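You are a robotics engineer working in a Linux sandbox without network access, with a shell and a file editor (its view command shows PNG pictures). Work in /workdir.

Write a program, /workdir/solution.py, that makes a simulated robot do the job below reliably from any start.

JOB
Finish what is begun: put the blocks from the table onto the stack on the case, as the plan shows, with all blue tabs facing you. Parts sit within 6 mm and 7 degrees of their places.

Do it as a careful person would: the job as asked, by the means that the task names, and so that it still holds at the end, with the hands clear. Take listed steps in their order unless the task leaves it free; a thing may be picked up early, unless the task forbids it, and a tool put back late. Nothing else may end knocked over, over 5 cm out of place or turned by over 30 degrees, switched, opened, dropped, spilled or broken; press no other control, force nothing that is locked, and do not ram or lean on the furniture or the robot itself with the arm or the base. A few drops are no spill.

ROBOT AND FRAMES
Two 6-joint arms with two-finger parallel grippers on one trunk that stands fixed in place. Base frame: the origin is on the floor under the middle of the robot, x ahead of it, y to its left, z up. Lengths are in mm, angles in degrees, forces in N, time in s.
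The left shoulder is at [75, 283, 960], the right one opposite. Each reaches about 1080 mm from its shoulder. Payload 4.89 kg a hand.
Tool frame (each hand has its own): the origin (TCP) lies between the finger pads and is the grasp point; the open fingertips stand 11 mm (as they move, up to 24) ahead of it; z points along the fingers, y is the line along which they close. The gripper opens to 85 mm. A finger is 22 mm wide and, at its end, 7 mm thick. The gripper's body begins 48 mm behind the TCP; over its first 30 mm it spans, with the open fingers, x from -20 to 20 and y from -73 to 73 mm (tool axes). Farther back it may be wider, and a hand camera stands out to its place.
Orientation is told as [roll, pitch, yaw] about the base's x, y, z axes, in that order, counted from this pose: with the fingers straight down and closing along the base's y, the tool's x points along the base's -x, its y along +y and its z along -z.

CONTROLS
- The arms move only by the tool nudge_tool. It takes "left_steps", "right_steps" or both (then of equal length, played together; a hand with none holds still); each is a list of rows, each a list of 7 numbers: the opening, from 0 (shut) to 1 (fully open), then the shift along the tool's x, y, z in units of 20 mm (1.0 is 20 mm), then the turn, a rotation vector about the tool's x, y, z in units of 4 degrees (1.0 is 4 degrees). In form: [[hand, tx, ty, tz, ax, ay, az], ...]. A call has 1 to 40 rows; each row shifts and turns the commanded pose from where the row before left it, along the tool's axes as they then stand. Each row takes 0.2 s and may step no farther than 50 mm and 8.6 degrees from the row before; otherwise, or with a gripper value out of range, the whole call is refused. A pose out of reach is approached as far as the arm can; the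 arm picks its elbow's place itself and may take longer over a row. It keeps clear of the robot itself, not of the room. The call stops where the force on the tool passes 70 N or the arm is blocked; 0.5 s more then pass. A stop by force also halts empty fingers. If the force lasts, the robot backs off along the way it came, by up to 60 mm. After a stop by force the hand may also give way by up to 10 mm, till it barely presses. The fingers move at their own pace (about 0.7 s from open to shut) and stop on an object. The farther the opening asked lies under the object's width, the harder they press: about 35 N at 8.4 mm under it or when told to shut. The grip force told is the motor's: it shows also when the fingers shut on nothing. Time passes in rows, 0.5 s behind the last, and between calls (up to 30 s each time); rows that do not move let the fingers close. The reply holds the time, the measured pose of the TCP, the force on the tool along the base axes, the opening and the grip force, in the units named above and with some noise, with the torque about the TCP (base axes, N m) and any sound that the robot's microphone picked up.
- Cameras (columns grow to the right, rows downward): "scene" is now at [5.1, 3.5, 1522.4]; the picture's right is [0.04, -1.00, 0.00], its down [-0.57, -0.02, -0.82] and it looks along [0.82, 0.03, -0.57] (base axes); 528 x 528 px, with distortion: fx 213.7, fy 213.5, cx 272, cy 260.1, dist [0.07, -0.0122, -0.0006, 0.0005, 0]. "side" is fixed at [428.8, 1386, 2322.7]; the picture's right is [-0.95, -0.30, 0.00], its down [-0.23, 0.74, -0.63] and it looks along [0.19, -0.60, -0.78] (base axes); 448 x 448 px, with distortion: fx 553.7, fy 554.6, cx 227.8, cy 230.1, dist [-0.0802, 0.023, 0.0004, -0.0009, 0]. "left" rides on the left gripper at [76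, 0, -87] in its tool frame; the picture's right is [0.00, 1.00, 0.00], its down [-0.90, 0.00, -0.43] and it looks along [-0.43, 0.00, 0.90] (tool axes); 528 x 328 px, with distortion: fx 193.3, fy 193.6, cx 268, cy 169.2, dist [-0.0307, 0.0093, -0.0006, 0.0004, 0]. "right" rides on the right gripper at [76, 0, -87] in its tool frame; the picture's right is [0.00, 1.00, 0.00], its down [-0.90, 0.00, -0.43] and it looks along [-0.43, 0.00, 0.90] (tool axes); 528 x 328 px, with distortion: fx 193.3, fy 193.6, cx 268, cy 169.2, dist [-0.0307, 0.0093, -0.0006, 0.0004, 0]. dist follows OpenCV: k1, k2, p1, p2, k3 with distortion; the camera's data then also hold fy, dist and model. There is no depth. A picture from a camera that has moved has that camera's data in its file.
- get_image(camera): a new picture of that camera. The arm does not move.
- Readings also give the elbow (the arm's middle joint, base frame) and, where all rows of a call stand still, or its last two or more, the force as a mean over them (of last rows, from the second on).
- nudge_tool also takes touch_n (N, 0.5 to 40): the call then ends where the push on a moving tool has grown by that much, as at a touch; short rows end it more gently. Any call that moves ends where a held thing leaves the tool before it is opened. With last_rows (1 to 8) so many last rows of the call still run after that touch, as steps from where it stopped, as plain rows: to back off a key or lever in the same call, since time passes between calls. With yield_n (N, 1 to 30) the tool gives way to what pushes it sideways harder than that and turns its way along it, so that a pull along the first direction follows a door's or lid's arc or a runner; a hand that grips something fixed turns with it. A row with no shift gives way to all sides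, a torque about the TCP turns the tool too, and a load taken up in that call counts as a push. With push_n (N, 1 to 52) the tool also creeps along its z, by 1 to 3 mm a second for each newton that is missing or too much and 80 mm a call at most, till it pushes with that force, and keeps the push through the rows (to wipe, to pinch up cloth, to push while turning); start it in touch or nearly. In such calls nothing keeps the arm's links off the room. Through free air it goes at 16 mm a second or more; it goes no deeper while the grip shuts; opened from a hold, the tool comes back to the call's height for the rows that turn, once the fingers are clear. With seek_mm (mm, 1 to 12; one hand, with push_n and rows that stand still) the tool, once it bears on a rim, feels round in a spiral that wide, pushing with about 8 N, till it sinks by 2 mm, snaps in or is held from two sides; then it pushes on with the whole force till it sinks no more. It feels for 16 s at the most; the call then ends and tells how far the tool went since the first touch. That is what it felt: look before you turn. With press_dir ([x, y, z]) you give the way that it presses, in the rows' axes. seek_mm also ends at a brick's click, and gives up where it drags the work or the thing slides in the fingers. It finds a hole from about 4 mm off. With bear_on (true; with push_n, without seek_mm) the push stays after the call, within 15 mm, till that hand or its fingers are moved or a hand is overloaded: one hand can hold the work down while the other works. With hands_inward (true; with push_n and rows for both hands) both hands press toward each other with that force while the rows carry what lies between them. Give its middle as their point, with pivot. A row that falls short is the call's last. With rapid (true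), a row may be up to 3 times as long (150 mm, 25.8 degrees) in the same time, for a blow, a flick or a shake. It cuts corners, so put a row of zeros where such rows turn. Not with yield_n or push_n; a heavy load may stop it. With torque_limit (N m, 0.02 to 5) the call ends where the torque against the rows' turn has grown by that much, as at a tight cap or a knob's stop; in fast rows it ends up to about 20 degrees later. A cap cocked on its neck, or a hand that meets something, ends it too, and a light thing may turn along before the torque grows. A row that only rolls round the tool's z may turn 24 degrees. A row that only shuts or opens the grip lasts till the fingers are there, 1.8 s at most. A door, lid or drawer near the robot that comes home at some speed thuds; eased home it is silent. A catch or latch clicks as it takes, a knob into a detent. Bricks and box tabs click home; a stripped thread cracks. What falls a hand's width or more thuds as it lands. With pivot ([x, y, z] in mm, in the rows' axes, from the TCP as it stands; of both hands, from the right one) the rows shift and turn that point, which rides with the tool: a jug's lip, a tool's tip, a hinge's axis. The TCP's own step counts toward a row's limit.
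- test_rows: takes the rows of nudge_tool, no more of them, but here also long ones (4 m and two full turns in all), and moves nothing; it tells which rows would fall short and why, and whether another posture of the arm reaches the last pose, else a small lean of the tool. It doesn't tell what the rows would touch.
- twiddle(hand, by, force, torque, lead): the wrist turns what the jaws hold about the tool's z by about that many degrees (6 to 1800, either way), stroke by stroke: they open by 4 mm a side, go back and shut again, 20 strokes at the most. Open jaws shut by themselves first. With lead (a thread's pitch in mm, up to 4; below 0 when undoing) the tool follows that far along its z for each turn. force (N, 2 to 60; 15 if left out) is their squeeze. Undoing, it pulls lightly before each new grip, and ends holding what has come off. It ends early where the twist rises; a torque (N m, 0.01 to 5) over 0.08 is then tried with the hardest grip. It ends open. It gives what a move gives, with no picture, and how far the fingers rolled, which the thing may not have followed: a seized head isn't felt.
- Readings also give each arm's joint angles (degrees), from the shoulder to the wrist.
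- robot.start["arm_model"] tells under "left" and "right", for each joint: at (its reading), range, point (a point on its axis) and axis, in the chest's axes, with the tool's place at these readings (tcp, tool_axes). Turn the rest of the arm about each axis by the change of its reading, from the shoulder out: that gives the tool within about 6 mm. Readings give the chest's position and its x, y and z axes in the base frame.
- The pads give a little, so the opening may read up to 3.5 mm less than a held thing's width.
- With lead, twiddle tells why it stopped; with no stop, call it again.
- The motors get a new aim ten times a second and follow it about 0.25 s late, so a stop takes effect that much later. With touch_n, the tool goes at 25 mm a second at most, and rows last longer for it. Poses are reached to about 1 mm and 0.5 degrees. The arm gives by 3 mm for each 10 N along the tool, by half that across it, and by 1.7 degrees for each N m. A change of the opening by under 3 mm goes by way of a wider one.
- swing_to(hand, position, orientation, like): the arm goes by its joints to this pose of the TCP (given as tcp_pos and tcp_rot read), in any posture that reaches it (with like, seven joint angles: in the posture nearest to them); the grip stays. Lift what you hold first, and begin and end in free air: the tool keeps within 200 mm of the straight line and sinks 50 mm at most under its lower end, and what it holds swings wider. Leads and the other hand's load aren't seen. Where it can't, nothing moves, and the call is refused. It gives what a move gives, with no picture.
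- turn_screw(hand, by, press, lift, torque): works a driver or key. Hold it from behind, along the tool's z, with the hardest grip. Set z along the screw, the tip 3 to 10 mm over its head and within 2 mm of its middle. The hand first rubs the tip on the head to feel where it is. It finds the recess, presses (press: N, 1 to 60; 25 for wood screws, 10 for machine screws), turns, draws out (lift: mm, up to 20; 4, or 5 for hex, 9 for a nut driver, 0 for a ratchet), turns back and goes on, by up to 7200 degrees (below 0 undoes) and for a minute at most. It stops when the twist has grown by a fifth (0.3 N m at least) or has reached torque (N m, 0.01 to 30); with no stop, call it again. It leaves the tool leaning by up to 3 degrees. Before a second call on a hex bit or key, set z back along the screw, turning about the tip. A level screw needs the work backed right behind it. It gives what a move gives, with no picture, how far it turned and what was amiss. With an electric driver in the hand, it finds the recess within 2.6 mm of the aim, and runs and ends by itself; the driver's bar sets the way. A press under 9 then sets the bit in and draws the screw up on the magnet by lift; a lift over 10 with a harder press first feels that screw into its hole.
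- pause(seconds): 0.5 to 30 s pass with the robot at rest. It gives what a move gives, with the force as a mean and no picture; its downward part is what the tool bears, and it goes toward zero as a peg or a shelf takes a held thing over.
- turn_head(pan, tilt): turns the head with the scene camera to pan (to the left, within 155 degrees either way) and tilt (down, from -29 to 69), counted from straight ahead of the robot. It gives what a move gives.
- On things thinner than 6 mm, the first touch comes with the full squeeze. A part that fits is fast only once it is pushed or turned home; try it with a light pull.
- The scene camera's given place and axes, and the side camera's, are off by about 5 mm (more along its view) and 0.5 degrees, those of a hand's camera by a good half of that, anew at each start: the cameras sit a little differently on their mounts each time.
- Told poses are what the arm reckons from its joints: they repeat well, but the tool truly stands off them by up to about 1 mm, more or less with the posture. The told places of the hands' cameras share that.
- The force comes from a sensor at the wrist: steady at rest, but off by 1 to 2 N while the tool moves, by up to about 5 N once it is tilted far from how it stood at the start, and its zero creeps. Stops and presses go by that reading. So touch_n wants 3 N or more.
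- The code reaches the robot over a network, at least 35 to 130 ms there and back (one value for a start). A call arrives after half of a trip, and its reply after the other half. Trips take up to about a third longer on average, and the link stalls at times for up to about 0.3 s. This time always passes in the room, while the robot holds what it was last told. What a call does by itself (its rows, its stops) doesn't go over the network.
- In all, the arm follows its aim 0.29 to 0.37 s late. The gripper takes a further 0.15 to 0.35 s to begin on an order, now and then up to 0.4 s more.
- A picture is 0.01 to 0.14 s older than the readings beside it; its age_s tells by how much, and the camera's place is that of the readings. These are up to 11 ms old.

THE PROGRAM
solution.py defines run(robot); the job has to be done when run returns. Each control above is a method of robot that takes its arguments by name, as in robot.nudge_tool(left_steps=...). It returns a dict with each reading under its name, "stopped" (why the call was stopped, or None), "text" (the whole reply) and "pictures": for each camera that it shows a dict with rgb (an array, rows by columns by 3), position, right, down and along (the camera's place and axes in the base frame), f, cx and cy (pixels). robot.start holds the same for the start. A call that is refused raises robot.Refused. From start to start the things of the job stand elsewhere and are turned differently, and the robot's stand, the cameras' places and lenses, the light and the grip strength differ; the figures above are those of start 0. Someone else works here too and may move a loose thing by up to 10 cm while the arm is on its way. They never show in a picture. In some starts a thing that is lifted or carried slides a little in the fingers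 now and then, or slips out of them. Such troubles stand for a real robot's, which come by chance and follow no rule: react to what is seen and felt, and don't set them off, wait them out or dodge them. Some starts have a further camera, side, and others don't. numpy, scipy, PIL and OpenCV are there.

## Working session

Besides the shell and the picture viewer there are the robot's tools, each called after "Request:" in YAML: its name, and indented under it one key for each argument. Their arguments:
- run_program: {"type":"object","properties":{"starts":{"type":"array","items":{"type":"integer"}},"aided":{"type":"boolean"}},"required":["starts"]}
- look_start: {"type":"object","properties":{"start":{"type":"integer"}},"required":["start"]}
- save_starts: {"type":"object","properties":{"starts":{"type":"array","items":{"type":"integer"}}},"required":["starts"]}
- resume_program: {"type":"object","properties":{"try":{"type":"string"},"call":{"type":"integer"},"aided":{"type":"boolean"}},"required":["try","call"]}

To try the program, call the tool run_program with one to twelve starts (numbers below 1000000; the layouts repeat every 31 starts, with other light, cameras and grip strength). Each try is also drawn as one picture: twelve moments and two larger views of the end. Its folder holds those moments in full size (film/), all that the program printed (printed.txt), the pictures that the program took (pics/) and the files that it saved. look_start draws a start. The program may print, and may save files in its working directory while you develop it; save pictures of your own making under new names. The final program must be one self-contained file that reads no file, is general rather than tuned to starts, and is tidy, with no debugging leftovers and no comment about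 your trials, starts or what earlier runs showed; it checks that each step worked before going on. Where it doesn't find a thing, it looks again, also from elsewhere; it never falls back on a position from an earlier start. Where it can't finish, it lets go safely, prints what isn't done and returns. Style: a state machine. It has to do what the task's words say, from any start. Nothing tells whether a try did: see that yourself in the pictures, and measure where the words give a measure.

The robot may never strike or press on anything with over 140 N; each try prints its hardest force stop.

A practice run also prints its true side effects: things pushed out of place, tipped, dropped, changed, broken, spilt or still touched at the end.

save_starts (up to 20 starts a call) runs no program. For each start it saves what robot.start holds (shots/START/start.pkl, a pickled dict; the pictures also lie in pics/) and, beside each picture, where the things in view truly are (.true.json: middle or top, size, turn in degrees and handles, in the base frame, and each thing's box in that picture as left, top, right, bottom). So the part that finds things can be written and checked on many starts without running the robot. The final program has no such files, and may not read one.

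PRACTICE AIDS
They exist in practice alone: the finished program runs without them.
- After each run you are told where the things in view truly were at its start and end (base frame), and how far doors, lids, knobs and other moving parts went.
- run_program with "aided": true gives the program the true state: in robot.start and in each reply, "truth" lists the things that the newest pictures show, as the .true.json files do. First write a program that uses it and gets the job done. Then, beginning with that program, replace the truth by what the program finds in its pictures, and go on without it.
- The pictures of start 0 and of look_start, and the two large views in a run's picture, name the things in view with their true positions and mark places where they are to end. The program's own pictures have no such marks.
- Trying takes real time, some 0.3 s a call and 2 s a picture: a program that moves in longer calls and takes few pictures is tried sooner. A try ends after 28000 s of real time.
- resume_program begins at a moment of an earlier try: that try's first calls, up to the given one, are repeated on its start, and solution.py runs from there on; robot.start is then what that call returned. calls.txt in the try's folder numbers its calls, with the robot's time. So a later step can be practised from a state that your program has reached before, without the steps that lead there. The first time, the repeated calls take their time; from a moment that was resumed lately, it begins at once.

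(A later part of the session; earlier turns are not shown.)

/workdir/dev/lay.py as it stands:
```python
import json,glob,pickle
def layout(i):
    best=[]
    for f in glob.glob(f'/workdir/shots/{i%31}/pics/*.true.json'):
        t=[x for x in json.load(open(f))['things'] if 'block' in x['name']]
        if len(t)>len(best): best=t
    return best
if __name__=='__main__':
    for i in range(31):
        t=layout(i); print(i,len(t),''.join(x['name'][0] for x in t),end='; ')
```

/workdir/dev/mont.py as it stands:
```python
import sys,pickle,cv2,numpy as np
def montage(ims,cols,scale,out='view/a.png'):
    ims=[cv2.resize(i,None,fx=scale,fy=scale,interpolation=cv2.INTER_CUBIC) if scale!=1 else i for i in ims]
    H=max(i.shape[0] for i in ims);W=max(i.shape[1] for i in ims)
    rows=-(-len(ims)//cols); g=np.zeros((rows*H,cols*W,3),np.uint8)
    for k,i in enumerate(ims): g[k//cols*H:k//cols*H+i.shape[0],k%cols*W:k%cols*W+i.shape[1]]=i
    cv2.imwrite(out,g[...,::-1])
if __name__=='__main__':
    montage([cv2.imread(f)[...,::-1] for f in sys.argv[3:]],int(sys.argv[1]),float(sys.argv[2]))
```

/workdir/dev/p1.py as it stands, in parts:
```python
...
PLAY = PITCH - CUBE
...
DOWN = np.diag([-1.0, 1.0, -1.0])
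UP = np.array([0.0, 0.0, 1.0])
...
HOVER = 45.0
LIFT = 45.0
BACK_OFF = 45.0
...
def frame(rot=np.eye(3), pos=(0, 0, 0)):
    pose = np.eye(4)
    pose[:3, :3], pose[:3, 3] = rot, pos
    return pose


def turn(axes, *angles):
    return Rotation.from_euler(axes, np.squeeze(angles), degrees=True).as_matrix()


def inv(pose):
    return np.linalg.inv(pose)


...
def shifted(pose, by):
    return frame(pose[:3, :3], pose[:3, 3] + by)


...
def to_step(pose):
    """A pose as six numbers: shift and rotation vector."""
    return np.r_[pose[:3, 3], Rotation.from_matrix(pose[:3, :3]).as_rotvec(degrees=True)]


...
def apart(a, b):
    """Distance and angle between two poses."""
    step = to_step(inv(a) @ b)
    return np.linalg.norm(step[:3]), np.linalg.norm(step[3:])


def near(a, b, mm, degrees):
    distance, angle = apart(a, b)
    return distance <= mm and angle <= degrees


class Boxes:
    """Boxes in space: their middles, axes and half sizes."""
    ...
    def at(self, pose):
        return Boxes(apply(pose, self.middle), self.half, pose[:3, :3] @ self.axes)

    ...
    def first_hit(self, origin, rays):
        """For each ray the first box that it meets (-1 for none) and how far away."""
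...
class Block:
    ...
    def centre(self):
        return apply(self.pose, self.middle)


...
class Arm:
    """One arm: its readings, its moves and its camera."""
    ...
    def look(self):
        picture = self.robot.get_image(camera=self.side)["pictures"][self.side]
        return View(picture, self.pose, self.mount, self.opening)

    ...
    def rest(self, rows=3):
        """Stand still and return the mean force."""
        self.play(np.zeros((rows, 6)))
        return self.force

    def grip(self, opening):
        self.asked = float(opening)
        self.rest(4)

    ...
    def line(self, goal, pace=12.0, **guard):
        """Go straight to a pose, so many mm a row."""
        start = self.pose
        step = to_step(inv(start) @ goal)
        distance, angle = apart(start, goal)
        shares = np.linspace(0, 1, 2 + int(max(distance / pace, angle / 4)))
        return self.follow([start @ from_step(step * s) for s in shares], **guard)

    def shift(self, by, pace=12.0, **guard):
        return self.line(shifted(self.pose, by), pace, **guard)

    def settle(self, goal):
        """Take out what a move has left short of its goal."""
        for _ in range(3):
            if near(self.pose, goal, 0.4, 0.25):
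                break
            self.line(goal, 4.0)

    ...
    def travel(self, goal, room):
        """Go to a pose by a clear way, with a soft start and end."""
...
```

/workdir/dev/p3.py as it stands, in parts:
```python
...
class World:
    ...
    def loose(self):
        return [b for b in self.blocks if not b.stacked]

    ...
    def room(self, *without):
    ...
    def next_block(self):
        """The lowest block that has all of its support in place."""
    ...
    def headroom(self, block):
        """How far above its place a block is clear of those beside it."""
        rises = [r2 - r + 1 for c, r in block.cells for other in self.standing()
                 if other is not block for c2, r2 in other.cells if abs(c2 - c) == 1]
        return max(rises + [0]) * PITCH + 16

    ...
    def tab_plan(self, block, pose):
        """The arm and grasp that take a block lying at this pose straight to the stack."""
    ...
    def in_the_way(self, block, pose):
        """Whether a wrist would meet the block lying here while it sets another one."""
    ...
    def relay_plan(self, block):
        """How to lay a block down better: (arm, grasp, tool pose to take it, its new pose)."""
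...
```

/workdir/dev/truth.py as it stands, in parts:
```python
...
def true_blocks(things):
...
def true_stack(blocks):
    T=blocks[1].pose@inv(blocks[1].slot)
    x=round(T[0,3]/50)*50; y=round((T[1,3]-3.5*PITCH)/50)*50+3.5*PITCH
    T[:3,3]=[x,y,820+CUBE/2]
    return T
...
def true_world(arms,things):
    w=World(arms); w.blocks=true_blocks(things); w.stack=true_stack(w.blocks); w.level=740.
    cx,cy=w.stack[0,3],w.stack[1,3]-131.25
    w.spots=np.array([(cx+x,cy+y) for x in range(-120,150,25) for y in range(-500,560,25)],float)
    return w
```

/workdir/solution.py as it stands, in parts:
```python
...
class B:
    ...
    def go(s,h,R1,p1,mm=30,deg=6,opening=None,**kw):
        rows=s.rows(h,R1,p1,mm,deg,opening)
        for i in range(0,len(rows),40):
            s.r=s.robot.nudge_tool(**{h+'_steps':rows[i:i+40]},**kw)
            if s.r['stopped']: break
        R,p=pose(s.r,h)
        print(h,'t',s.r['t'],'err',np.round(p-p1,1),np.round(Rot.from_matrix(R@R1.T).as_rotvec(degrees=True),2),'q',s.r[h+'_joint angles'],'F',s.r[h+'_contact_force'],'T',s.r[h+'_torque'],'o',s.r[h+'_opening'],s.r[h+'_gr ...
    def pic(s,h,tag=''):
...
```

```bash
cd /workdir; cat > dev/aided.py <<'E'

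import pickle
LOG=[]
class View:
    def __init__(s,picture,pose,mount,opening): s.d=dict(picture=picture,pose=pose,opening=opening)
def run(robot):
    try: run2(robot)
    finally: pickle.dump(LOG,open('log.pkl','wb'))
def run2(robot):
    np.set_printoptions(precision=1,suppress=True,linewidth=200)
    rd=dict(robot.start); arms=[Arm(robot,s,rd) for s in ('left','right')]
    things=[t for t in robot.start['truth'] if 'block' in t['name']]
    w=true_world(arms,things)
    def upd(truth):
        for t in truth:
            c=[i for i,o in enumerate(things) if o['name']==t['name'] and o['size']==t['size']]
            if c: things[min(c,key=lambda i:np.linalg.norm(np.subtract(t['centre'],w.blocks[i].centre())))]=t
        for b,n in zip(w.blocks,true_blocks(things)): b.pose=n.pose
    def look(a,tag):
        r=robot.get_image(camera=a.side)
        if a.load is not None: a.load.pose=a.pose@inv(a.grasp)
        upd(r['truth'])
        LOG.append(dict(picture=r['pictures'][a.side],pose=a.pose,opening=a.opening,side=a.side,tag=tag,things=list(things),load=None if a.load is None else w.blocks.index(a.load),grasp=a.grasp))
    def O(pitch,p): return frame(turn('y',pitch)@DOWN,p)
    def park(a): a.travel(O(0,(520,a.sign*520,1080)),w.room())
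    def say(a,tag): print(tag,rd['t'],a.pose[:3,3],a.force,rd[a.side+'_torque'],a.opening,rd[a.side+'_gripper_force'],[l for l in rd['text'].split('\n') if 'sound' in l or 'hear' in l])
    for a in arms: park(a)
    for a in arms:
        for pitch,x,y,z in [(0,700,480,1100),(-35,880,420,1100),(-35,860,130,1100),(0,740,130,1100)]:
            a.travel(O(pitch,(x,a.sign*y,z)),w.room()); look(a,'survey')
        park(a)
    def take(a,b,g,tool):
        for o in arms:
            if o is not a: park(o)
        a.asked=g.opening
        a.travel(shifted(tool,-HOVER*tool[:3,2]),w.room())
        old=b.pose; look(a,'hover')
        if not near(old,b.pose,3,3): print('MOVED',b.name,apart(old,b.pose)); return False
        a.line(shifted(tool,-16*tool[:3,2]))
        print(a.line(tool,3.,touch_n=6)); say(a,'down')
        a.grip(0); say(a,'gripped'); a.load,a.grasp=b,g.pose
        print(a.shift(LIFT*UP)); a.rest(); say(a,'lifted'); look(a,'lifted')
        print('in hand',to_step(inv(b.pose)@a.pose@inv(g.pose)))
        return True
    for b in w.loose():
        while w.in_the_way(b,b.pose) or not w.tab_plan(b,b.pose):
            a,g,tool,pose=w.relay_plan(b); print('RELAY',b.name)
            if not take(a,b,g,tool): continue
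            t=pose@g.pose
            a.travel(shifted(t,LIFT*UP),w.room(b)); look(a,'prelay')
            a.line(shifted(t,4*UP)); print(a.line(shifted(t,-3*UP),1.,touch_n=4)); say(a,'laid')
            a.grip(g.opening); a.load=None; b.pose=pose; a.shift(-HOVER*t[:3,2]); look(a,'laid'); print(to_step(inv(pose)@b.pose))
    off=dict(blue=-0.6,white=0,yellow=-1.5,pink=-2.2,teal=1.5,red=0,orange=-1.2)
    while (b:=w.next_block()):
        a,g=w.tab_plan(b,b.pose); print('STACK',b.name,a.side)
        if not take(a,b,g,b.pose@g.pose): continue
        goal=w.stack@b.slot@frame(pos=(off[b.colour],-PLAY*(1 if b.colour not in('red','orange') else 2),0))
        t=goal@g.pose; H=w.headroom(b)
        a.travel(shifted(t,H*UP),w.room(b)); a.settle(shifted(t,H*UP)); a.rest(); say(a,'above'); look(a,'above')
        print('in hand',to_step(inv(b.pose)@a.pose@inv(g.pose)))
        print(a.shift((6-H)*UP,3.,touch_n=4)); a.rest(); say(a,'low'); look(a,'low')
        print(a.shift(-4*UP,2.)); 
        for k in range(6):
            a.shift(-0.8*UP); f=a.rest(); say(a,'step')
            if k==0: f0=f
            if f[2]-f0[2]>2.5: break
        a.grip(12); say(a,'open'); a.load=None; b.pose=goal; b.stacked=True
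        a.shift(-BACK_OFF*t[:3,2]); look(a,'placed'); print('placed',to_step(inv(w.stack@b.slot)@b.pose))
    for a in arms: park(a)
E
cat dev/p1.py dev/p3.py dev/truth.py dev/aided.py > solution.py
```

```text
(no output)
```

Request:
run_program:
  starts: [0]
  aided: true

```text
start 0: the program ran to its end; ended at 413 s after 255 calls; force stops 0; side effects: wall red l on the floor; wall red l was dropped, not set down; picture: runs/007_start0/film.png
truly, at the start (base frame, mm): square block middle [793.0, -13.0, 857.0], turned -90.0 degrees; l-shaped block middle [794.0, 81.0, 857.0], turned -90.0 degrees; l-shaped block middle [794.0, 193.0, 857.0], turned -90.0 degrees; zigzag block middle [834.0, 654.0, 765.0], turned 75.0 degrees; zigzag block middle [872.0, 361.0, 765.0], turned -180.0 degrees; t-shaped block middle [677.0, 437.0, 765.0], turned -26.0 degrees; l-shaped block middle [829.0, 490.0, 765.0], turned -92.0 degrees; t-shaped block middle [780.0, -245.0, 765.0], turned 161.0 degrees; l-shaped block middle [1013.0, -28.0, 765.0], turned -40.0 degrees; straight block middle [659.0, -208.0, 765.0], turned 63.0 degrees; small aluminium case middle [793.0, 100.0, 780.0], turned -90.0 degrees
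truly, at the end (base frame, mm): square block middle [794.0, -13.0, 857.0], turned -90.0 degrees; l-shaped block middle [794.0, 81.0, 857.0], turned -90.0 degrees; l-shaped block middle [794.0, 194.0, 857.0], turned -90.0 degrees; zigzag block middle [794.0, 177.0, 913.0], turned -90.0 degrees; zigzag block middle [794.0, 101.0, 913.0], turned -90.0 degrees; t-shaped block middle [794.0, 24.0, 913.0], turned -90.0 degrees; l-shaped block middle [794.0, 216.0, 913.0], turned -90.0 degrees; t-shaped block middle [793.0, -17.0, 950.0], turned -91.0 degrees; l-shaped block middle [-359.0, -230.0, 21.0], turned 112.0 degrees; straight block middle [793.0, 177.0, 987.0], turned -90.0 degrees
3. ] [-0.02, 0.57, 0.5] 4.4 31.8 []
None
step 303.4 [755.8 -35.9 967. ] [-1.  -4.5  3.1] [-0.03, 0.6, 0.6] 4.4 31.5 []
step 305.7 [755.8 -36.1 965.9] [-1.1 -4.   3.1] [-0.02, 0.61, 0.53] 4.4 32.1 []
step 308.0 [755.6 -36.1 965.6] [-1.4 -4.3  6.5] [-0.01, 0.56, 0.55] 4.4 32.4 []
open 309.9 [755.7 -36.1 965.4] [-1.4 -3.3  2.9] [-0.01, 0.45, 0.43] 12.0 0.1 []
placed [ 1.5 -0.9  1.5  0.   0.   0. ]
STACK red block of column 6, row 5 right
None
down 321.8 [ 903.6 -333.   802.2] [0.1 0.  0.4] [0.0, 0.0, 0.01] 17.9 0.0 []
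gripped 323.8 [ 903.6 -333.   802.2] [-0.3  0.   0.2] [0.01, -0.05, 0.0] 4.4 31.8 []
None
lifted 326.7 [ 903.5 -332.9  846.4] [-0.7  0.  -0.9] [0.0, -0.12, 0.0] 4.4 32.2 []
in hand [-0.4 -0.3  0.6 -0.2  0.2 -0.3]
above 338.8 [ 756.5   40.3 1055.4] [-1.6 -3.5  2.3] [-0.01, 0.48, 0.47] 4.4 31.8 []
in hand [-0.5  0.1 -0.4 -0.1  0.2  0. ]
stopped in row 8 (right hand): the force on the tool changed by as much as was asked; the commanded pose now lies on the row's line, as far along as the tool got
low 342.3 [ 756.2   40.  1039.7] [-0.7 -4.2  4.1] [0.01, 0.56, 0.54] 4.4 32.2 []
None
step 345.8 [ 755.7   39.5 1038.8] [-1.6 -3.8 11. ] [0.15, 0.46, 0.48] 4.4 31.8 []
step 348.2 [ 755.9   39.4 1038.6] [-1.5 -3.2 12. ] [0.19, 0.32, 0.4] 4.4 31.6 []
step 350.6 [ 755.7   39.6 1038.4] [-1.3 -4.3 11.8] [0.19, 0.2, 0.54] 4.4 31.9 []
step 353.1 [ 756.    39.5 1038.2] [-0.8 -4.1 14.3] [0.23, 0.27, 0.5] 4.8 31.3 []
open 356.0 [ 756.1   39.4 1038.8] [-0.9 -4.2  2.7] [-0.01, 0.43, 0.56] 12.0 0.1 ['heard: thud, thud, thud']
placed [ 0.8 35.4  0.5  0.   0.   0. ]
STACK orange block of column 2, row 5 right
None
down 366.4 [ 638.2 -214.6  802. ] [0.6 0.5 0.2] [-0.07, 0.07, 0.01] 17.9 0.0 []
gripped 368.5 [ 638.3 -214.7  801.9] [0.  0.4 0.2] [-0.06, -0.01, 0.0] 4.4 32.3 []
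None
lifted 371.4 [ 638.1 -214.5  847. ] [ 0.4  0.4 -0.6] [-0.05, 0.05, -0.01] 4.4 31.6 []
in hand [-0.2 -0.3  0.1  0.  -0.3  0. ]
above 387.9 [ 756.2  192.7 1055.8] [-0.2 -3.2  2.8] [0.02, 0.54, 0.42] 4.4 31.7 []
in hand [ 0.3  0.2 -0.1 -0.1 -0.2  0.2]
None
low 393.2 [ 756.4  192.4 1007.8] [-0.9 -4.   3.5] [0.01, 0.65, 0.52] 4.4 32.0 []
None
step 396.7 [ 756.2  192.6 1002.8] [-0.8 -3.8  2.6] [0.03, 0.51, 0.49] 4.4 31.7 []
step 399.0 [ 756.2  192.6 1002.8] [-0.4 -3.6  2.9] [0.02, 0.56, 0.45] 4.4 31.7 []
step 401.3 [ 756.   192.6 1002.4] [-0.6 -3.5  5.8] [0.06, 0.46, 0.44] 4.4 31.7 []
open 403.2 [ 756.2  192.4 1001.4] [-1.  -3.2  2.8] [0.0, 0.44, 0.4] 12.0 0.0 []
placed [-2.  -1.4  0.5  0.   0.   0. ]
```

```bash
cd /workdir; grep -v "^None" runs/007_start0/printed.txt | head -42 | cut -c1-200; cat > dev/t5.py <<'E'
import sys,pickle; sys.path.insert(0,'dev')
from mont import montage
L=pickle.load(open('runs/007_start0/log.pkl','rb'))
print([(i,l['tag']) for i,l in enumerate(L)])
sel=[0,1,2,3,4,6]+[i for i,l in enumerate(L) if l['tag']=='above']+[i for i,l in enumerate(L) if l['tag']=='low'][1:2]+[8,len(L)-1]
montage([L[i]['picture']['rgb'] for i in sel],4,0.9)
E
python3 dev/t5.py >/dev/null
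```

```text
RELAY red block of column 6, row 5
down 43.8 [1001.7  -17.1  805.4] [-2.1 -0.4  2.1] [-0.09, -0.14, -0.12] 23.9 0.1 []
gripped 45.7 [1001.7  -17.1  805.4] [-1.7 -0.4  2. ] [-0.07, -0.09, -0.1] 4.4 32.2 []
lifted 48.6 [1001.8  -17.2  850.3] [-2.4  0.1  0.6] [-0.09, -0.21, -0.17] 4.4 31.8 []
in hand [-0.1  0.1  0.6  0.  -0.1  0.3]
stopped in row 5 (right hand): the force on the tool changed by as much as was asked; the commanded pose now lies on the row's line, as far along as the tool got
laid 55.7 [ 870.5 -354.3  812.1] [-1.5  0.1  2.7] [-0.11, -0.17, -0.12] 4.4 31.9 []
[0.1 1.  0.1 0.  0.  0. ]
STACK blue block of column 5, row 3 left
down 71.2 [850.8 345.6 801.7] [-0.1  0.2  0.2] [-0.02, -0.02, 0.01] 17.9 0.2 []
gripped 73.1 [850.8 345.5 801.8] [-0.5  0.   0. ] [0.03, -0.07, 0.02] 4.4 31.9 []
lifted 76.0 [850.4 345.4 846.8] [-0.2  0.2 -0.6] [-0.03, -0.02, 0.0] 4.4 31.8 []
in hand [-1.1 -0.9 -0.1 -0.  -0.1  0. ]
above 86.7 [756.   79.3 981.7] [-2.4  0.8 -1.1] [-0.04, -0.11, -0.14] 4.4 32.1 []
in hand [-1.  -0.7  1.1  0.1 -0.   0. ]
low 92.0 [756.2  79.2 933.7] [-2.   0.7 -0.4] [-0.03, -0.02, -0.11] 4.4 32.3 []
step 95.5 [756.1  79.4 928.4] [-2.2  1.  -1.2] [-0.04, -0.13, -0.15] 4.4 31.6 []
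step 97.9 [756.1  79.4 927.6] [-2.1  0.8 -0.4] [-0.05, -0.02, -0.14] 4.4 31.8 []
step 100.2 [756.1  79.5 927.6] [-2.2  0.7 -0.6] [-0.06, -0.05, -0.13] 4.4 31.8 []
step 102.5 [756.   79.4 927.2] [-2.1  0.8  2.4] [0.0, -0.15, -0.15] 4.4 31.6 []
open 104.4 [756.2  79.1 926.5] [-2.3  0.9 -0.3] [-0.03, -0.12, -0.16] 12.0 0.1 []
placed [ 0.  -0.4 -0.5  0.   0.   0. ]
STACK white block of column 6, row 3 left
down 116.4 [669.9 457.3 802.7] [0.1 0.7 0.1] [-0.1, -0.01, 0.03] 17.9 0.1 []
gripped 118.3 [669.9 457.3 802.5] [-0.2  0.5  0. ] [-0.04, -0.05, 0.02] 4.4 31.7 []
lifted 121.2 [669.8 457.3 846.9] [ 0.2  1.2 -1. ] [-0.16, 0.03, -0.01] 4.4 32.1 []
in hand [ 0.4 -0.8  1.1 -0.5  0.1  0.2]
above 132.7 [ 757.    40.8 1019.2] [-2.4  1.1 -1.5] [-0.03, -0.19, -0.18] 4.4 31.7 []
in hand [ 0.1 -0.4  1.1 -0.1 -0.3 -0.2]
low 140.6 [756.4  41.2 935.2] [-2.1  1.2 -0.6] [-0.03, -0.06, -0.2] 4.4 31.5 []
step 144.3 [756.5  41.1 930.3] [-2.4  1.1 -0.7] [-0.03, -0.06, -0.19] 4.4 31.8 []
step 146.6 [756.4  41.2 929.1] [-2.5  1.4 -0.9] [-0.02, -0.09, -0.23] 4.4 31.5 []
step 148.9 [756.4  41.2 929.1] [-2.5  1.2 -1. ] [-0.02, -0.1, -0.21] 4.4 31.4 []
step 151.2 [756.6  41.4 927.8] [-2.6  1.1 -0.7] [-0.02, -0.07, -0.19] 4.4 32.0 []
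step 153.5 [756.5  41.4 927.4] [-2.3  1.3 -0.1] [-0.03, -0.12, -0.23] 4.4 31.2 []
step 155.8 [756.4  41.5 927.3] [-2.   1.4  2.1] [-0.04, -0.2, -0.23] 4.4 31.2 []
open 157.5 [756.3  41.6 926.4] [-2.2  1.1 -0.6] [-0.02, -0.16, -0.18] 12.0 0.1 []
placed [-0.9 -0.4 -0.8  0.  -1.  -0. ]
STACK yellow block of column 2, row 3 left
down 169.9 [815.4 643.4 801.8] [-0.5  0.6  0.1] [-0.07, -0.07, 0.01] 17.9 0.1 []
gripped 171.9 [815.4 643.4 801.7] [-0.2  0.8  0.5] [-0.11, -0.03, 0.01] 4.4 31.9 []
lifted 174.8 [815.1 643.2 846.8] [-0.4  0.9 -1.1] [-0.12, -0.05, -0.01] 4.4 31.8 []
```

View /workdir/view/a.png

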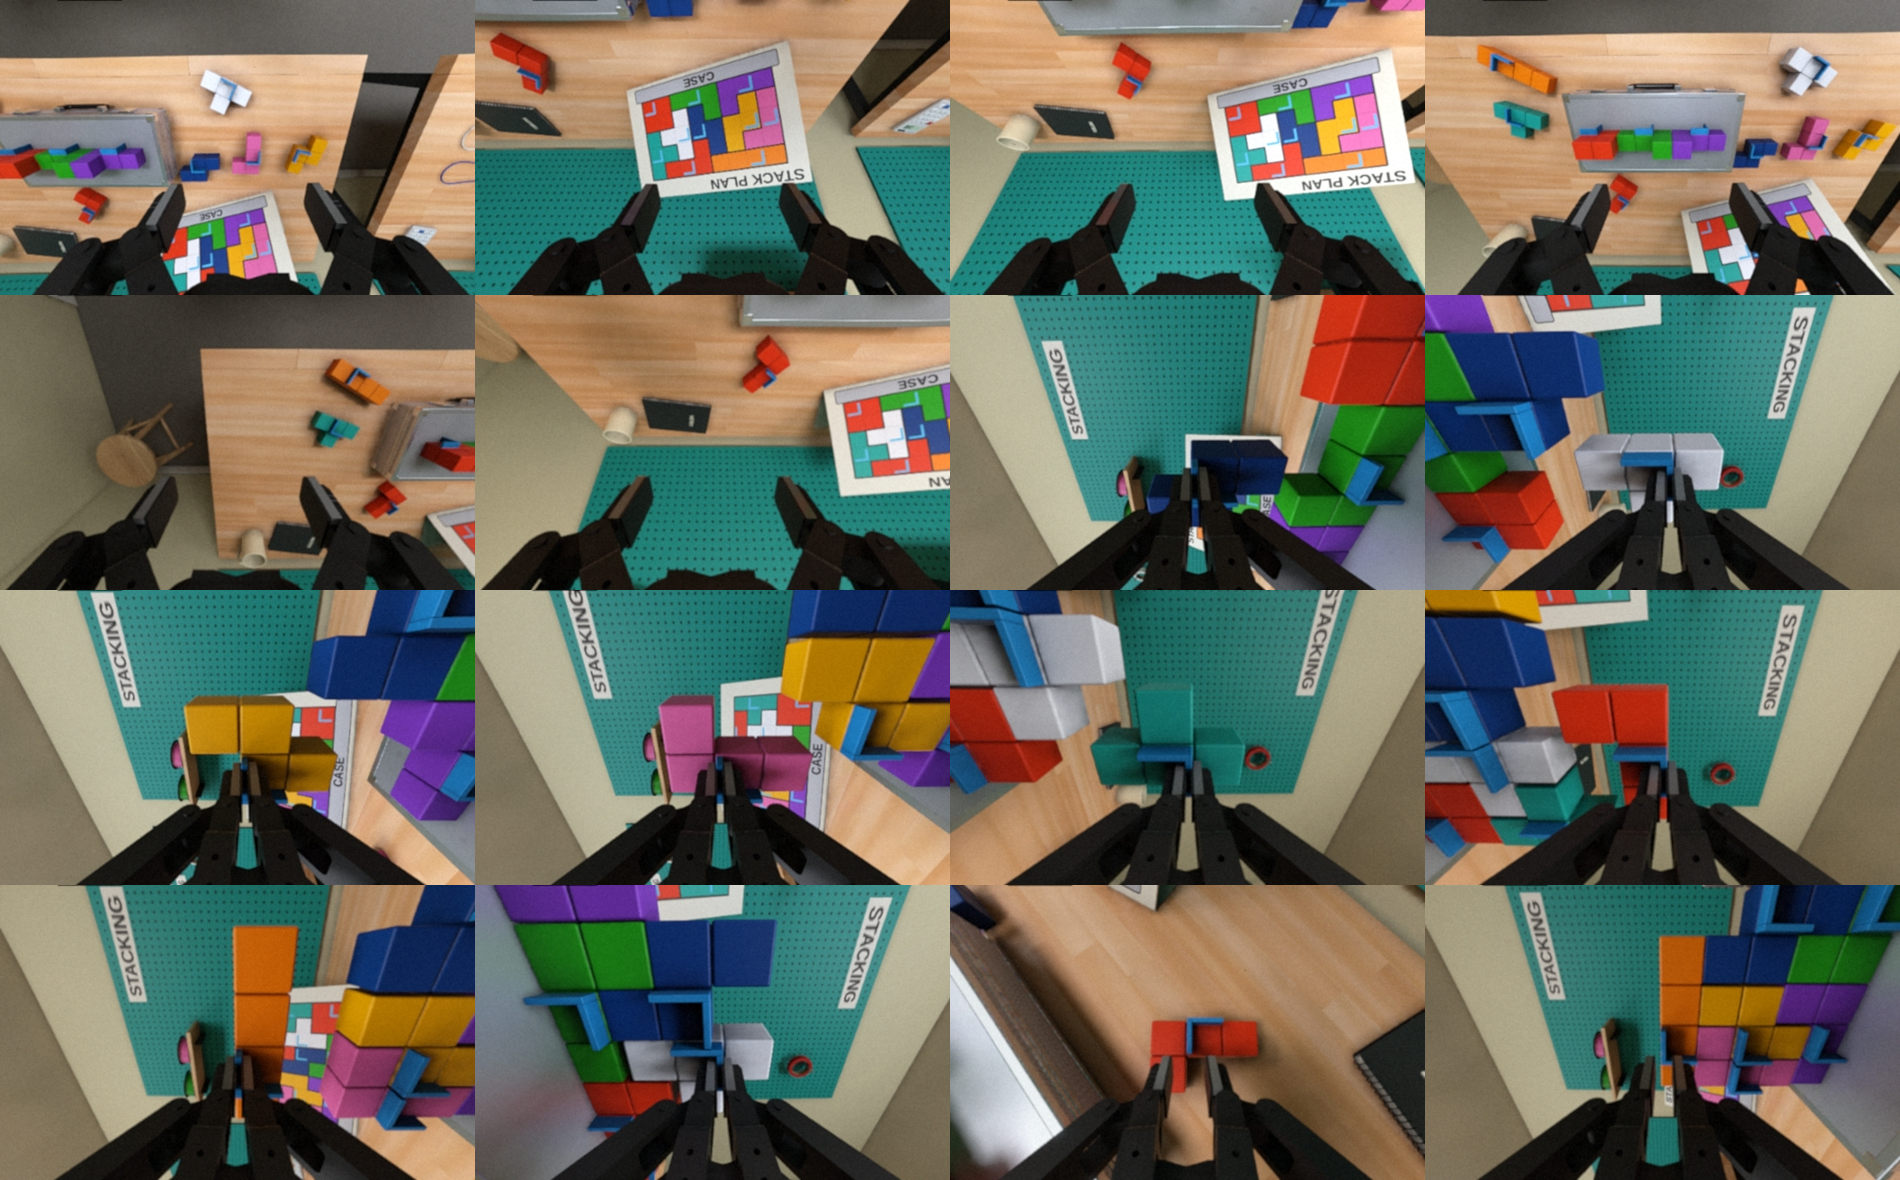

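```bash
cd /workdir; python3 - <<'E'
s=open('dev/aided.py').read()
s=s.replace("""        print(a.shift((6-H)*UP,3.,touch_n=4)); a.rest(); say(a,'low'); look(a,'low')
        print(a.shift(-4*UP,2.)); 
""","""        for dy in (1,-1,2,-2,3,-3):
            st=a.shift((t[2,3]+6-a.pose[2,3])*UP,3.,touch_n=4)
            if not st: break
            say(a,'blocked '+st[:60]); a.line(shifted(t,[0,dy,a.pose[2,3]+4-t[2,3]]))
        else: return
        a.rest(); say(a,'low'); look(a,'low')
        print(a.shift(-5*UP,2.)); 
""")
s=s.replace("""def run(robot):
    try: run2(robot)
    finally: pickle.dump(LOG,open('log.pkl','wb'))""","""def run(robot):
    import contextlib,traceback
    with open('out.txt','w') as f, contextlib.redirect_stdout(f):
        try: run2(robot)
        except Exception: traceback.print_exc(file=f)
        finally: pickle.dump(LOG,open('log.pkl','wb'))""")
open('dev/aided.py','w').write(s)
E
cat dev/p1.py dev/p3.py dev/truth.py dev/aided.py > solution.py
```

```text
(no output)
```

Request:
run_program:
  starts: [3,15,16,18,39,33]
  aided: true

```text
start 3: the program ran to its end; ended at 96 s after 63 calls; force stops 0; side effects: wall blue z is still touched; picture: runs/008_start3/film.png
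truly, at the start (base frame, mm): square block middle [793.0, -113.0, 857.0], turned -90.0 degrees; l-shaped block middle [793.0, -19.0, 857.0], turned -90.0 degrees; l-shaped block middle [794.0, 93.0, 857.0], turned -90.0 degrees; zigzag block middle [775.0, 289.0, 765.0], turned 90.0 degrees; zigzag block middle [1007.0, -49.0, 765.0], turned -50.0 degrees; t-shaped block middle [918.0, 285.0, 765.0], turned -9.0 degrees; l-shaped block middle [821.0, 505.0, 765.0], turned -151.0 degrees; t-shaped block middle [808.0, -328.0, 765.0], turned -96.0 degrees; l-shaped block middle [713.0, -469.0, 765.0], turned 26.0 degrees; straight block middle [647.0, -302.0, 765.0], turned -75.0 degrees; small aluminium case middle [793.0, 0.0, 780.0], turned -90.0 degrees
truly, at the end (base frame, mm): square block middle [793.0, -113.0, 857.0], turned -90.0 degrees; l-shaped block middle [794.0, -19.0, 857.0], turned -90.0 degrees; l-shaped block middle [794.0, 93.0, 857.0], turned -90.0 degrees; zigzag block middle [775.0, 289.0, 765.0], turned 90.0 degrees; zigzag block middle [801.0, 1.0, 954.0], turned -94.0 degrees; t-shaped block middle [918.0, 285.0, 765.0], turned -9.0 degrees; l-shaped block middle [821.0, 505.0, 765.0], turned -151.0 degrees; t-shaped block middle [808.0, -328.0, 765.0], turned -96.0 degrees; l-shaped block middle [713.0, -469.0, 765.0], turned 26.0 degrees; straight block middle [647.0, -302.0, 765.0], turned -75.0 degrees; small aluminium case middle [793.0, 0.0, 780.0], turned -90.0 degrees

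start 15: the program ran to its end; ended at 411 s after 264 calls; force stops 0; side effects: none; picture: runs/008_start15/film.png
truly, at the start (base frame, mm): square block middle [793.0, -63.0, 857.0], turned -90.0 degrees; l-shaped block middle [794.0, 31.0, 857.0], turned -90.0 degrees; l-shaped block middle [794.0, 143.0, 857.0], turned -90.0 degrees; zigzag block middle [695.0, 309.0, 765.0], turned -110.0 degrees; zigzag block middle [937.0, 342.0, 765.0], turned -25.0 degrees; t-shaped block middle [746.0, 515.0, 765.0], turned -30.0 degrees; l-shaped block middle [894.0, 518.0, 765.0], turned 99.0 degrees; t-shaped block middle [811.0, -268.0, 765.0], turned -160.0 degrees; l-shaped block middle [989.0, -13.0, 765.0], turned 27.0 degrees; straight block middle [634.0, -51.0, 765.0], turned -71.0 degrees
truly, at the end (base frame, mm): square block middle [794.0, -63.0, 857.0], turned -90.0 degrees; l-shaped block middle [794.0, 31.0, 857.0], turned -90.0 degrees; l-shaped block middle [794.0, 143.0, 857.0], turned -90.0 degrees; zigzag block middle [794.0, 126.0, 913.0], turned -90.0 degrees; zigzag block middle [794.0, 50.0, 913.0], turned -90.0 degrees; t-shaped block middle [795.0, -25.0, 913.0], turned -90.0 degrees; l-shaped block middle [795.0, 165.0, 913.0], turned -90.0 degrees; t-shaped block middle [794.0, -64.0, 950.0], turned -90.0 degrees; l-shaped block middle [795.0, -7.0, 968.0], turned -91.0 degrees; straight block middle [794.0, 127.0, 987.0], turned -90.0 degrees

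start 16: the program ran to its end; ended at 428 s after 249 calls; force stops 0; side effects: none; picture: runs/008_start16/film.png
truly, at the start (base frame, mm): square block middle [843.0, -163.0, 857.0], turned -90.0 degrees; l-shaped block middle [843.0, -69.0, 857.0], turned -90.0 degrees; l-shaped block middle [844.0, 43.0, 857.0], turned -90.0 degrees; zigzag block middle [732.0, 224.0, 765.0], turned 23.0 degrees; zigzag block middle [870.0, 254.0, 765.0], turned -91.0 degrees; t-shaped block middle [776.0, 429.0, 765.0], turned 162.0 degrees; l-shaped block middle [929.0, 449.0, 765.0], turned 127.0 degrees; t-shaped block middle [1071.0, -186.0, 765.0], turned -103.0 degrees; l-shaped block middle [903.0, -400.0, 765.0], turned 94.0 degrees; straight block middle [782.0, -417.0, 765.0], turned -61.0 degrees; small aluminium case middle [843.0, -50.0, 780.0], turned -90.0 degrees
truly, at the end (base frame, mm): square block middle [844.0, -163.0, 857.0], turned -90.0 degrees; l-shaped block middle [844.0, -69.0, 857.0], turned -90.0 degrees; l-shaped block middle [844.0, 43.0, 857.0], turned -90.0 degrees; zigzag block middle [844.0, 26.0, 913.0], turned -90.0 degrees; zigzag block middle [844.0, -50.0, 913.0], turned -90.0 degrees; t-shaped block middle [844.0, -126.0, 913.0], turned -90.0 degrees; l-shaped block middle [843.0, 65.0, 913.0], turned -90.0 degrees; t-shaped block middle [844.0, -164.0, 950.0], turned -90.0 degrees; l-shaped block middle [843.0, -106.0, 968.0], turned -90.0 degrees; straight block middle [844.0, 26.0, 987.0], turned -90.0 degrees

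start 18: the program ran to its end; ended at 388 s after 243 calls; force stops 0; side effects: none; picture: runs/008_start18/film.png
truly, at the start (base frame, mm): square block middle [793.0, -113.0, 857.0], turned -90.0 degrees; l-shaped block middle [793.0, -19.0, 857.0], turned -90.0 degrees; l-shaped block middle [794.0, 93.0, 857.0], turned -90.0 degrees; zigzag block middle [638.0, 116.0, 765.0], turned -178.0 degrees; zigzag block middle [898.0, 277.0, 765.0], turned -62.0 degrees; t-shaped block middle [715.0, 307.0, 765.0], turned 58.0 degrees; l-shaped block middle [928.0, 471.0, 765.0], turned -76.0 degrees; t-shaped block middle [742.0, -407.0, 765.0], turned 12.0 degrees; l-shaped block middle [908.0, -432.0, 765.0], turned -82.0 degrees; straight block middle [632.0, -250.0, 765.0], turned 77.0 degrees; small aluminium case middle [793.0, 0.0, 780.0], turned -90.0 degrees
truly, at the end (base frame, mm): square block middle [794.0, -113.0, 857.0], turned -90.0 degrees; l-shaped block middle [794.0, -19.0, 857.0], turned -90.0 degrees; l-shaped block middle [794.0, 93.0, 857.0], turned -90.0 degrees; zigzag block middle [794.0, 75.0, 913.0], turned -91.0 degrees; zigzag block middle [794.0, 0.0, 913.0], turned -89.0 degrees; t-shaped block middle [794.0, -75.0, 913.0], turned -90.0 degrees; l-shaped block middle [793.0, 115.0, 913.0], turned -90.0 degrees; t-shaped block middle [794.0, -115.0, 950.0], turned -90.0 degrees; l-shaped block middle [795.0, -56.0, 968.0], turned -90.0 degrees; straight block middle [795.0, 74.0, 987.0], turned -90.0 degrees

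start 39: the program ran to its end; ended at 426 s after 263 calls; force stops 0; side effects: none; picture: runs/008_start39/film.png
truly, at the start (base frame, mm): square block middle [843.0, -163.0, 857.0], turned -90.0 degrees; l-shaped block middle [843.0, -69.0, 857.0], turned -90.0 degrees; l-shaped block middle [844.0, 43.0, 857.0], turned -90.0 degrees; zigzag block middle [780.0, 214.0, 765.0], turned -107.0 degrees; zigzag block middle [927.0, 220.0, 765.0], turned -80.0 degrees; t-shaped block middle [817.0, 459.0, 765.0], turned 71.0 degrees; l-shaped block middle [936.0, 347.0, 765.0], turned -91.0 degrees; t-shaped block middle [871.0, -477.0, 765.0], turned 116.0 degrees; l-shaped block middle [1070.0, -263.0, 765.0], turned 10.0 degrees; straight block middle [716.0, -328.0, 765.0], turned -54.0 degrees; small aluminium case middle [843.0, -50.0, 780.0], turned -90.0 degrees
truly, at the end (base frame, mm): square block middle [844.0, -163.0, 857.0], turned -90.0 degrees; l-shaped block middle [844.0, -69.0, 857.0], turned -90.0 degrees; l-shaped block middle [844.0, 43.0, 857.0], turned -90.0 degrees; zigzag block middle [845.0, 27.0, 913.0], turned -90.0 degrees; zigzag block middle [844.0, -50.0, 913.0], turned -90.0 degrees; t-shaped block middle [844.0, -126.0, 913.0], turned -90.0 degrees; l-shaped block middle [844.0, 65.0, 913.0], turned -90.0 degrees; t-shaped block middle [844.0, -164.0, 950.0], turned -90.0 degrees; l-shaped block middle [844.0, -107.0, 968.0], turned -90.0 degrees; straight block middle [843.0, 26.0, 987.0], turned -90.0 degrees

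start 33: the program ran to its end; ended at 404 s after 251 calls; force stops 0; side effects: none; picture: runs/008_start33/film.png
truly, at the start (base frame, mm): square block middle [793.0, -313.0, 857.0], turned -90.0 degrees; l-shaped block middle [793.0, -219.0, 857.0], turned -90.0 degrees; l-shaped block middle [793.0, -107.0, 857.0], turned -90.0 degrees; zigzag block middle [885.0, 113.0, 765.0], turned 64.0 degrees; zigzag block middle [753.0, 318.0, 765.0], turned 27.0 degrees; t-shaped block middle [740.0, 163.0, 765.0], turned -168.0 degrees; l-shaped block middle [919.0, 280.0, 765.0], turned 117.0 degrees; t-shaped block middle [849.0, -549.0, 765.0], turned -120.0 degrees; l-shaped block middle [1037.0, -366.0, 765.0], turned 75.0 degrees; straight block middle [669.0, -538.0, 765.0], turned 87.0 degrees; small aluminium case middle [793.0, -200.0, 780.0], turned -90.0 degrees
truly, at the end (base frame, mm): square block middle [793.0, -313.0, 857.0], turned -90.0 degrees; l-shaped block middle [794.0, -219.0, 857.0], turned -90.0 degrees; l-shaped block middle [794.0, -107.0, 857.0], turned -90.0 degrees; zigzag block middle [794.0, -125.0, 913.0], turned -90.0 degrees; zigzag block middle [795.0, -200.0, 913.0], turned -90.0 degrees; t-shaped block middle [793.0, -276.0, 913.0], turned -90.0 degrees; l-shaped block middle [794.0, -87.0, 913.0], turned -90.0 degrees; t-shaped block middle [794.0, -314.0, 950.0], turned -90.0 degrees; l-shaped block middle [794.0, -256.0, 968.0], turned -89.0 degrees; straight block middle [794.0, -123.0, 987.0], turned -90.0 degrees
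```

```bash
cd /workdir; grep -v "^None" runs/008_start3/out.txt | cut -c1-170; python3 - <<'E'
import glob,re,numpy as np
for f in sorted(glob.glob('runs/008*/out.txt')):
    cur=''
    for l in open(f):
        if l.startswith(('STACK','RELAY')): cur=l.strip()
        if l.startswith('in hand'):
            v=np.array(l[l.index('[')+1:l.index(']')].split(),float)
            if np.abs(v[:3]).max()>1.8 or np.abs(v[3:]).max()>1: print(f,cur,l.strip())
        if l.startswith(('MOVED','blocked')) or 'heard' in l: print(f,cur,l.strip()[:40])
E
```

```text
RELAY blue block of column 5, row 3
down 42.3 [987.  -91.5 774.2] [ 0.7 -0.6 -0.6] [0.12, 0.05, 0.08] 62.4 0.0 []
gripped 44.4 [987.  -91.6 774.1] [ 0.7 -0.4  0.1] [0.04, 0.04, 0.07] 37.0 21.9 []
lifted 47.1 [986.8 -91.8 818.5] [ 0.7 -0.3 -0.8] [0.02, 0.08, 0.06] 37.0 22.2 []
in hand [-1.2 -0.6 -0.4  0.3  0.3  0.1]
stopped in row 8 (right hand): the force on the tool changed by as much as was asked; the commanded pose now lies on the row's line, as far along as the tool got
laid 55.6 [ 851.9 -513.3  774.1] [ 0.4 -0.8  0.1] [0.1, 0.01, 0.08] 37.0 22.0 []
[1.4 0.4 0.1 0.  0.  0. ]
STACK blue block of column 5, row 3 right
down 66.8 [ 905.5 -487.2  802. ] [-0.2  0.1 -0.3] [-0.03, -0.03, 0.03] 17.5 0.0 []
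gripped 68.7 [ 905.5 -487.2  802. ] [-0.4 -0.2 -0.2] [0.0, -0.05, 0.02] 4.3 19.0 []
lifted 71.4 [ 905.8 -487.5  847.3] [ 0.3  0.  -0.9] [-0.03, 0.0, 0.03] 4.3 19.0 []
in hand [ 0.9  0.4  0.3  0.2 -0.3  0.2]
above 81.5 [757.1 -21.1 981.5] [ 0.1 -0.1  0.7] [-0.01, 0.21, -0.03] 4.3 18.5 []
in hand [ 3.1 -0.2  6.9  0.7  3.4  0. ]
blocked stopped in row 8 (right hand): the force on the tool changed 83.8 [756.7 -21.3 965.2] [-0.3  0.2  1.9] [0.0, 0.23, -0.06] 4.3 19.3 []
blocked stopped in row 4 (right hand): the force on the tool changed 85.9 [756.7 -20.  965.6] [-0.6  0.1  1.7] [0.0, 0.16, -0.05] 4.3 19.3 []
blocked stopped in row 4 (right hand): the force on the tool changed 88.2 [756.7 -22.3 965.5] [0.4 0.1 1.9] [0.04, 0.13, 0.01] 4.3 19.3 []
blocked stopped in row 4 (right hand): the force on the tool changed 90.3 [756.2 -18.7 965.3] [ 0.2 -0.2  2.6] [0.04, 0.16, 0.02] 4.3 18.8 []
blocked stopped in row 4 (right hand): the force on the tool changed 92.6 [756.7 -23.3 965.4] [ 0.2 -0.1  2.1] [0.03, 0.11, -0.02] 4.3 19.0 []
blocked stopped in row 4 (right hand): the force on the tool changed 94.8 [757.  -18.2 965.5] [ 0.2 -0.4  2.6] [-0.01, 0.17, -0.06] 4.3 19.4 []
runs/008_start15/out.txt STACK blue block of column 5, row 3 left blocked stopped in row 8 (left hand): th
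runs/008_start15/out.txt STACK blue block of column 5, row 3 left blocked stopped in row 4 (left hand): th
runs/008_start15/out.txt STACK red block of column 6, row 5 right in hand [-0.8  0.2  0.8 -0.3  1.1  0. ]
runs/008_start16/out.txt STACK blue block of column 5, row 3 left blocked stopped in row 8 (left hand): th
runs/008_start16/out.txt STACK blue block of column 5, row 3 left blocked stopped in row 4 (left hand): th
runs/008_start16/out.txt STACK blue block of column 5, row 3 left blocked stopped in row 4 (left hand): th
runs/008_start16/out.txt STACK blue block of column 5, row 3 left blocked stopped in row 4 (left hand): th
runs/008_start16/out.txt STACK white block of column 6, row 3 left blocked stopped in row 9 (left hand): th
runs/008_start16/out.txt STACK white block of column 6, row 3 left blocked stopped in row 4 (left hand): th
runs/008_start18/out.txt STACK white block of column 6, row 3 left blocked stopped in row 22 (left hand): t
runs/008_start3/out.txt STACK blue block of column 5, row 3 right in hand [ 3.1 -0.2  6.9  0.7  3.4  0. ]
runs/008_start3/out.txt STACK blue block of column 5, row 3 right blocked stopped in row 8 (right hand): t
runs/008_start3/out.txt STACK blue block of column 5, row 3 right blocked stopped in row 4 (right hand): t
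runs/008_start3/out.txt STACK blue block of column 5, row 3 right blocked stopped in row 4 (right hand): t
runs/008_start3/out.txt STACK blue block of column 5, row 3 right blocked stopped in row 4 (right hand): t
runs/008_start3/out.txt STACK blue block of column 5, row 3 right blocked stopped in row 4 (right hand): t
runs/008_start3/out.txt STACK blue block of column 5, row 3 right blocked stopped in row 4 (right hand): t
runs/008_start33/out.txt STACK blue block of column 5, row 3 left blocked stopped in row 8 (left hand): th
runs/008_start33/out.txt STACK blue block of column 5, row 3 left blocked stopped in row 4 (left hand): th
runs/008_start33/out.txt STACK white block of column 6, row 3 right blocked stopped in row 9 (right hand): t
runs/008_start33/out.txt STACK white block of column 6, row 3 right blocked stopped in row 4 (right hand): t
runs/008_start33/out.txt STACK red block of column 6, row 5 right blocked stopped in row 9 (right hand): t
runs/008_start33/out.txt STACK red block of column 6, row 5 right blocked stopped in row 4 (right hand): t
runs/008_start33/out.txt STACK red block of column 6, row 5 right blocked stopped in row 4 (right hand): t
runs/008_start33/out.txt STACK red block of column 6, row 5 right blocked stopped in row 4 (right hand): t
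runs/008_start39/out.txt STACK white block of column 6, row 3 left in hand [-2.1  0.5  0.3 -0.  -0.1 -0. ]
runs/008_start39/out.txt STACK white block of column 6, row 3 left blocked stopped in row 22 (left hand): t
runs/008_start39/out.txt STACK red block of column 6, row 5 right blocked stopped in row 8 (right hand): t
runs/008_start39/out.txt STACK red block of column 6, row 5 right blocked stopped in row 4 (right hand): t
```

```bash
cd /workdir; cat > dev/t6.py <<'E'
import sys,time,glob; sys.path.insert(0,'dev')
exec(open('dev/p1.py').read()+open('dev/p3.py').read()); exec(open('dev/truth.py').read())
from lay import *
from mont import montage
items=[]
for f in sorted(glob.glob('runs/00[78]*/log.pkl')):
    items+=[l for l in pickle.load(open(f,'rb')) if l['tag'] in('survey','hover','above','placed')]
for i in range(40):
    s=pickle.load(open(f'shots/{i}/start.pkl','rb'))
    for h in ('left','right'): items.append(dict(picture=s['pictures'][h],things=layout(i),tag='start'))
D={}
for l in items:
    p=l['picture']; B=true_blocks(l['things'])
    bx=Boxes(); names=[]
    for b in B: bx+=b.solid.at(b.pose); names+=['tab']*2+[b.colour]*(len(b.solid)-2)
    S=true_stack(B); bx+=Boxes([[131,-58.4,0]],[[190,40,95]]).at(S); names.append('case')
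    bx+=Boxes([[100,-108,0]],[[600,10,180]]).at(S); names.append('wood')
    v,u=np.mgrid[0:190:2,0:528:2]
    K=np.array([[p['f'],0,p['cx']],[0,p['fy'],p['cy']],[0,0,1]])
    n=cv2.undistortPoints(np.c_[u.ravel(),v.ravel()].astype(float)[:,None],K,p['dist'])[:,0]
    rays=np.c_[n,np.ones(len(n))]@np.array([p['right'],p['down'],p['along']])
    hit=bx.first_hit(p['position'],rays)[0].reshape(u.shape)
    nm=np.array(names+['none'])[hit]
    hsv=cv2.cvtColor(cv2.GaussianBlur(p['rgb'].astype(np.float32),(0,0),0.7)/255,cv2.COLOR_RGB2HSV)[0:190:2,::2]
    for c in set(names):
        m=ndimage.binary_erosion(nm==c,iterations=2 if c=='tab' else 3)
        if m.sum()>8:
            x=hsv[m]; D.setdefault(c,[]).append(x[np.random.randint(len(x),size=30)])
pickle.dump(D,open('dev/col.pkl','wb'))
np.set_printoptions(precision=2,suppress=True,linewidth=200)
img=np.full((500,1440,3),255,np.uint8)
cols=dict(red=(255,0,0),orange=(255,128,0),yellow=(200,200,0),green=(0,160,0),teal=(0,170,170),tab=(100,180,255),blue=(0,0,160),purple=(130,0,200),pink=(255,100,200),white=(0,0,0),case=(170,170,170),wood=(130,90,40))
for c in ['case','wood']+list(cols)[:10]:
    x=np.vstack(D[c]); h=(x[:,0]+10)%360-10
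    print(c,len(x),np.percentile(h,[2,10,50,90,98]).round(),np.percentile(x[:,1],[2,10,50,90,98]),np.percentile(x[:,2],[2,10,50,98]))
    for hh,ss in zip(h,x[:,1]): cv2.circle(img,(int((hh+10)*4),int(499-ss*499)),1,cols[c],-1)
montage([img],1,1)
E
python3 dev/t6.py
```

```text
case 5520 [  5.  20. 153. 252. 327.] [0.01 0.02 0.1  0.31 0.44] [0.3  0.37 0.49 0.75]
wood 5610 [24. 25. 28. 30. 32.] [0.28 0.36 0.45 0.55 0.61] [0.41 0.57 0.77 1.  ]
red 2880 [  5.   7.   8.  10. 173.] [0.72 0.84 0.91 0.95 0.96] [0.3  0.42 0.64 0.9 ]
orange 3000 [20. 23. 26. 28. 30.] [0.72 0.85 0.95 0.98 0.99] [0.42 0.55 0.75 1.  ]
yellow 4110 [28. 33. 40. 42. 44.] [0.81 0.9  0.97 1.   1.  ] [0.3  0.47 0.75 0.99]
green 2520 [111. 113. 116. 118. 124.] [0.68 0.77 0.83 0.87 0.93] [0.14 0.25 0.44 0.65]
teal 1680 [149. 163. 173. 176. 177.] [0.57 0.68 0.81 0.85 0.88] [0.15 0.25 0.42 0.64]
tab 4140 [104. 198. 205. 211. 237.] [0.23 0.59 0.79 0.86 0.92] [0.11 0.24 0.51 0.8 ]
blue 3870 [215. 218. 220. 223. 231.] [0.5  0.68 0.82 0.88 0.9 ] [0.09 0.22 0.35 0.53]
purple 2640 [266. 269. 272. 278. 285.] [0.56 0.64 0.69 0.72 0.75] [0.2  0.36 0.55 0.79]
pink 2160 [ -5. 327. 332. 344. 348.] [0.5  0.53 0.57 0.66 0.71] [0.31 0.45 0.7  0.95]
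white 3090 [  1.  17. 219. 294. 343.] [0.   0.01 0.04 0.21 0.42] [0.29 0.42 0.72 1.  ]
```

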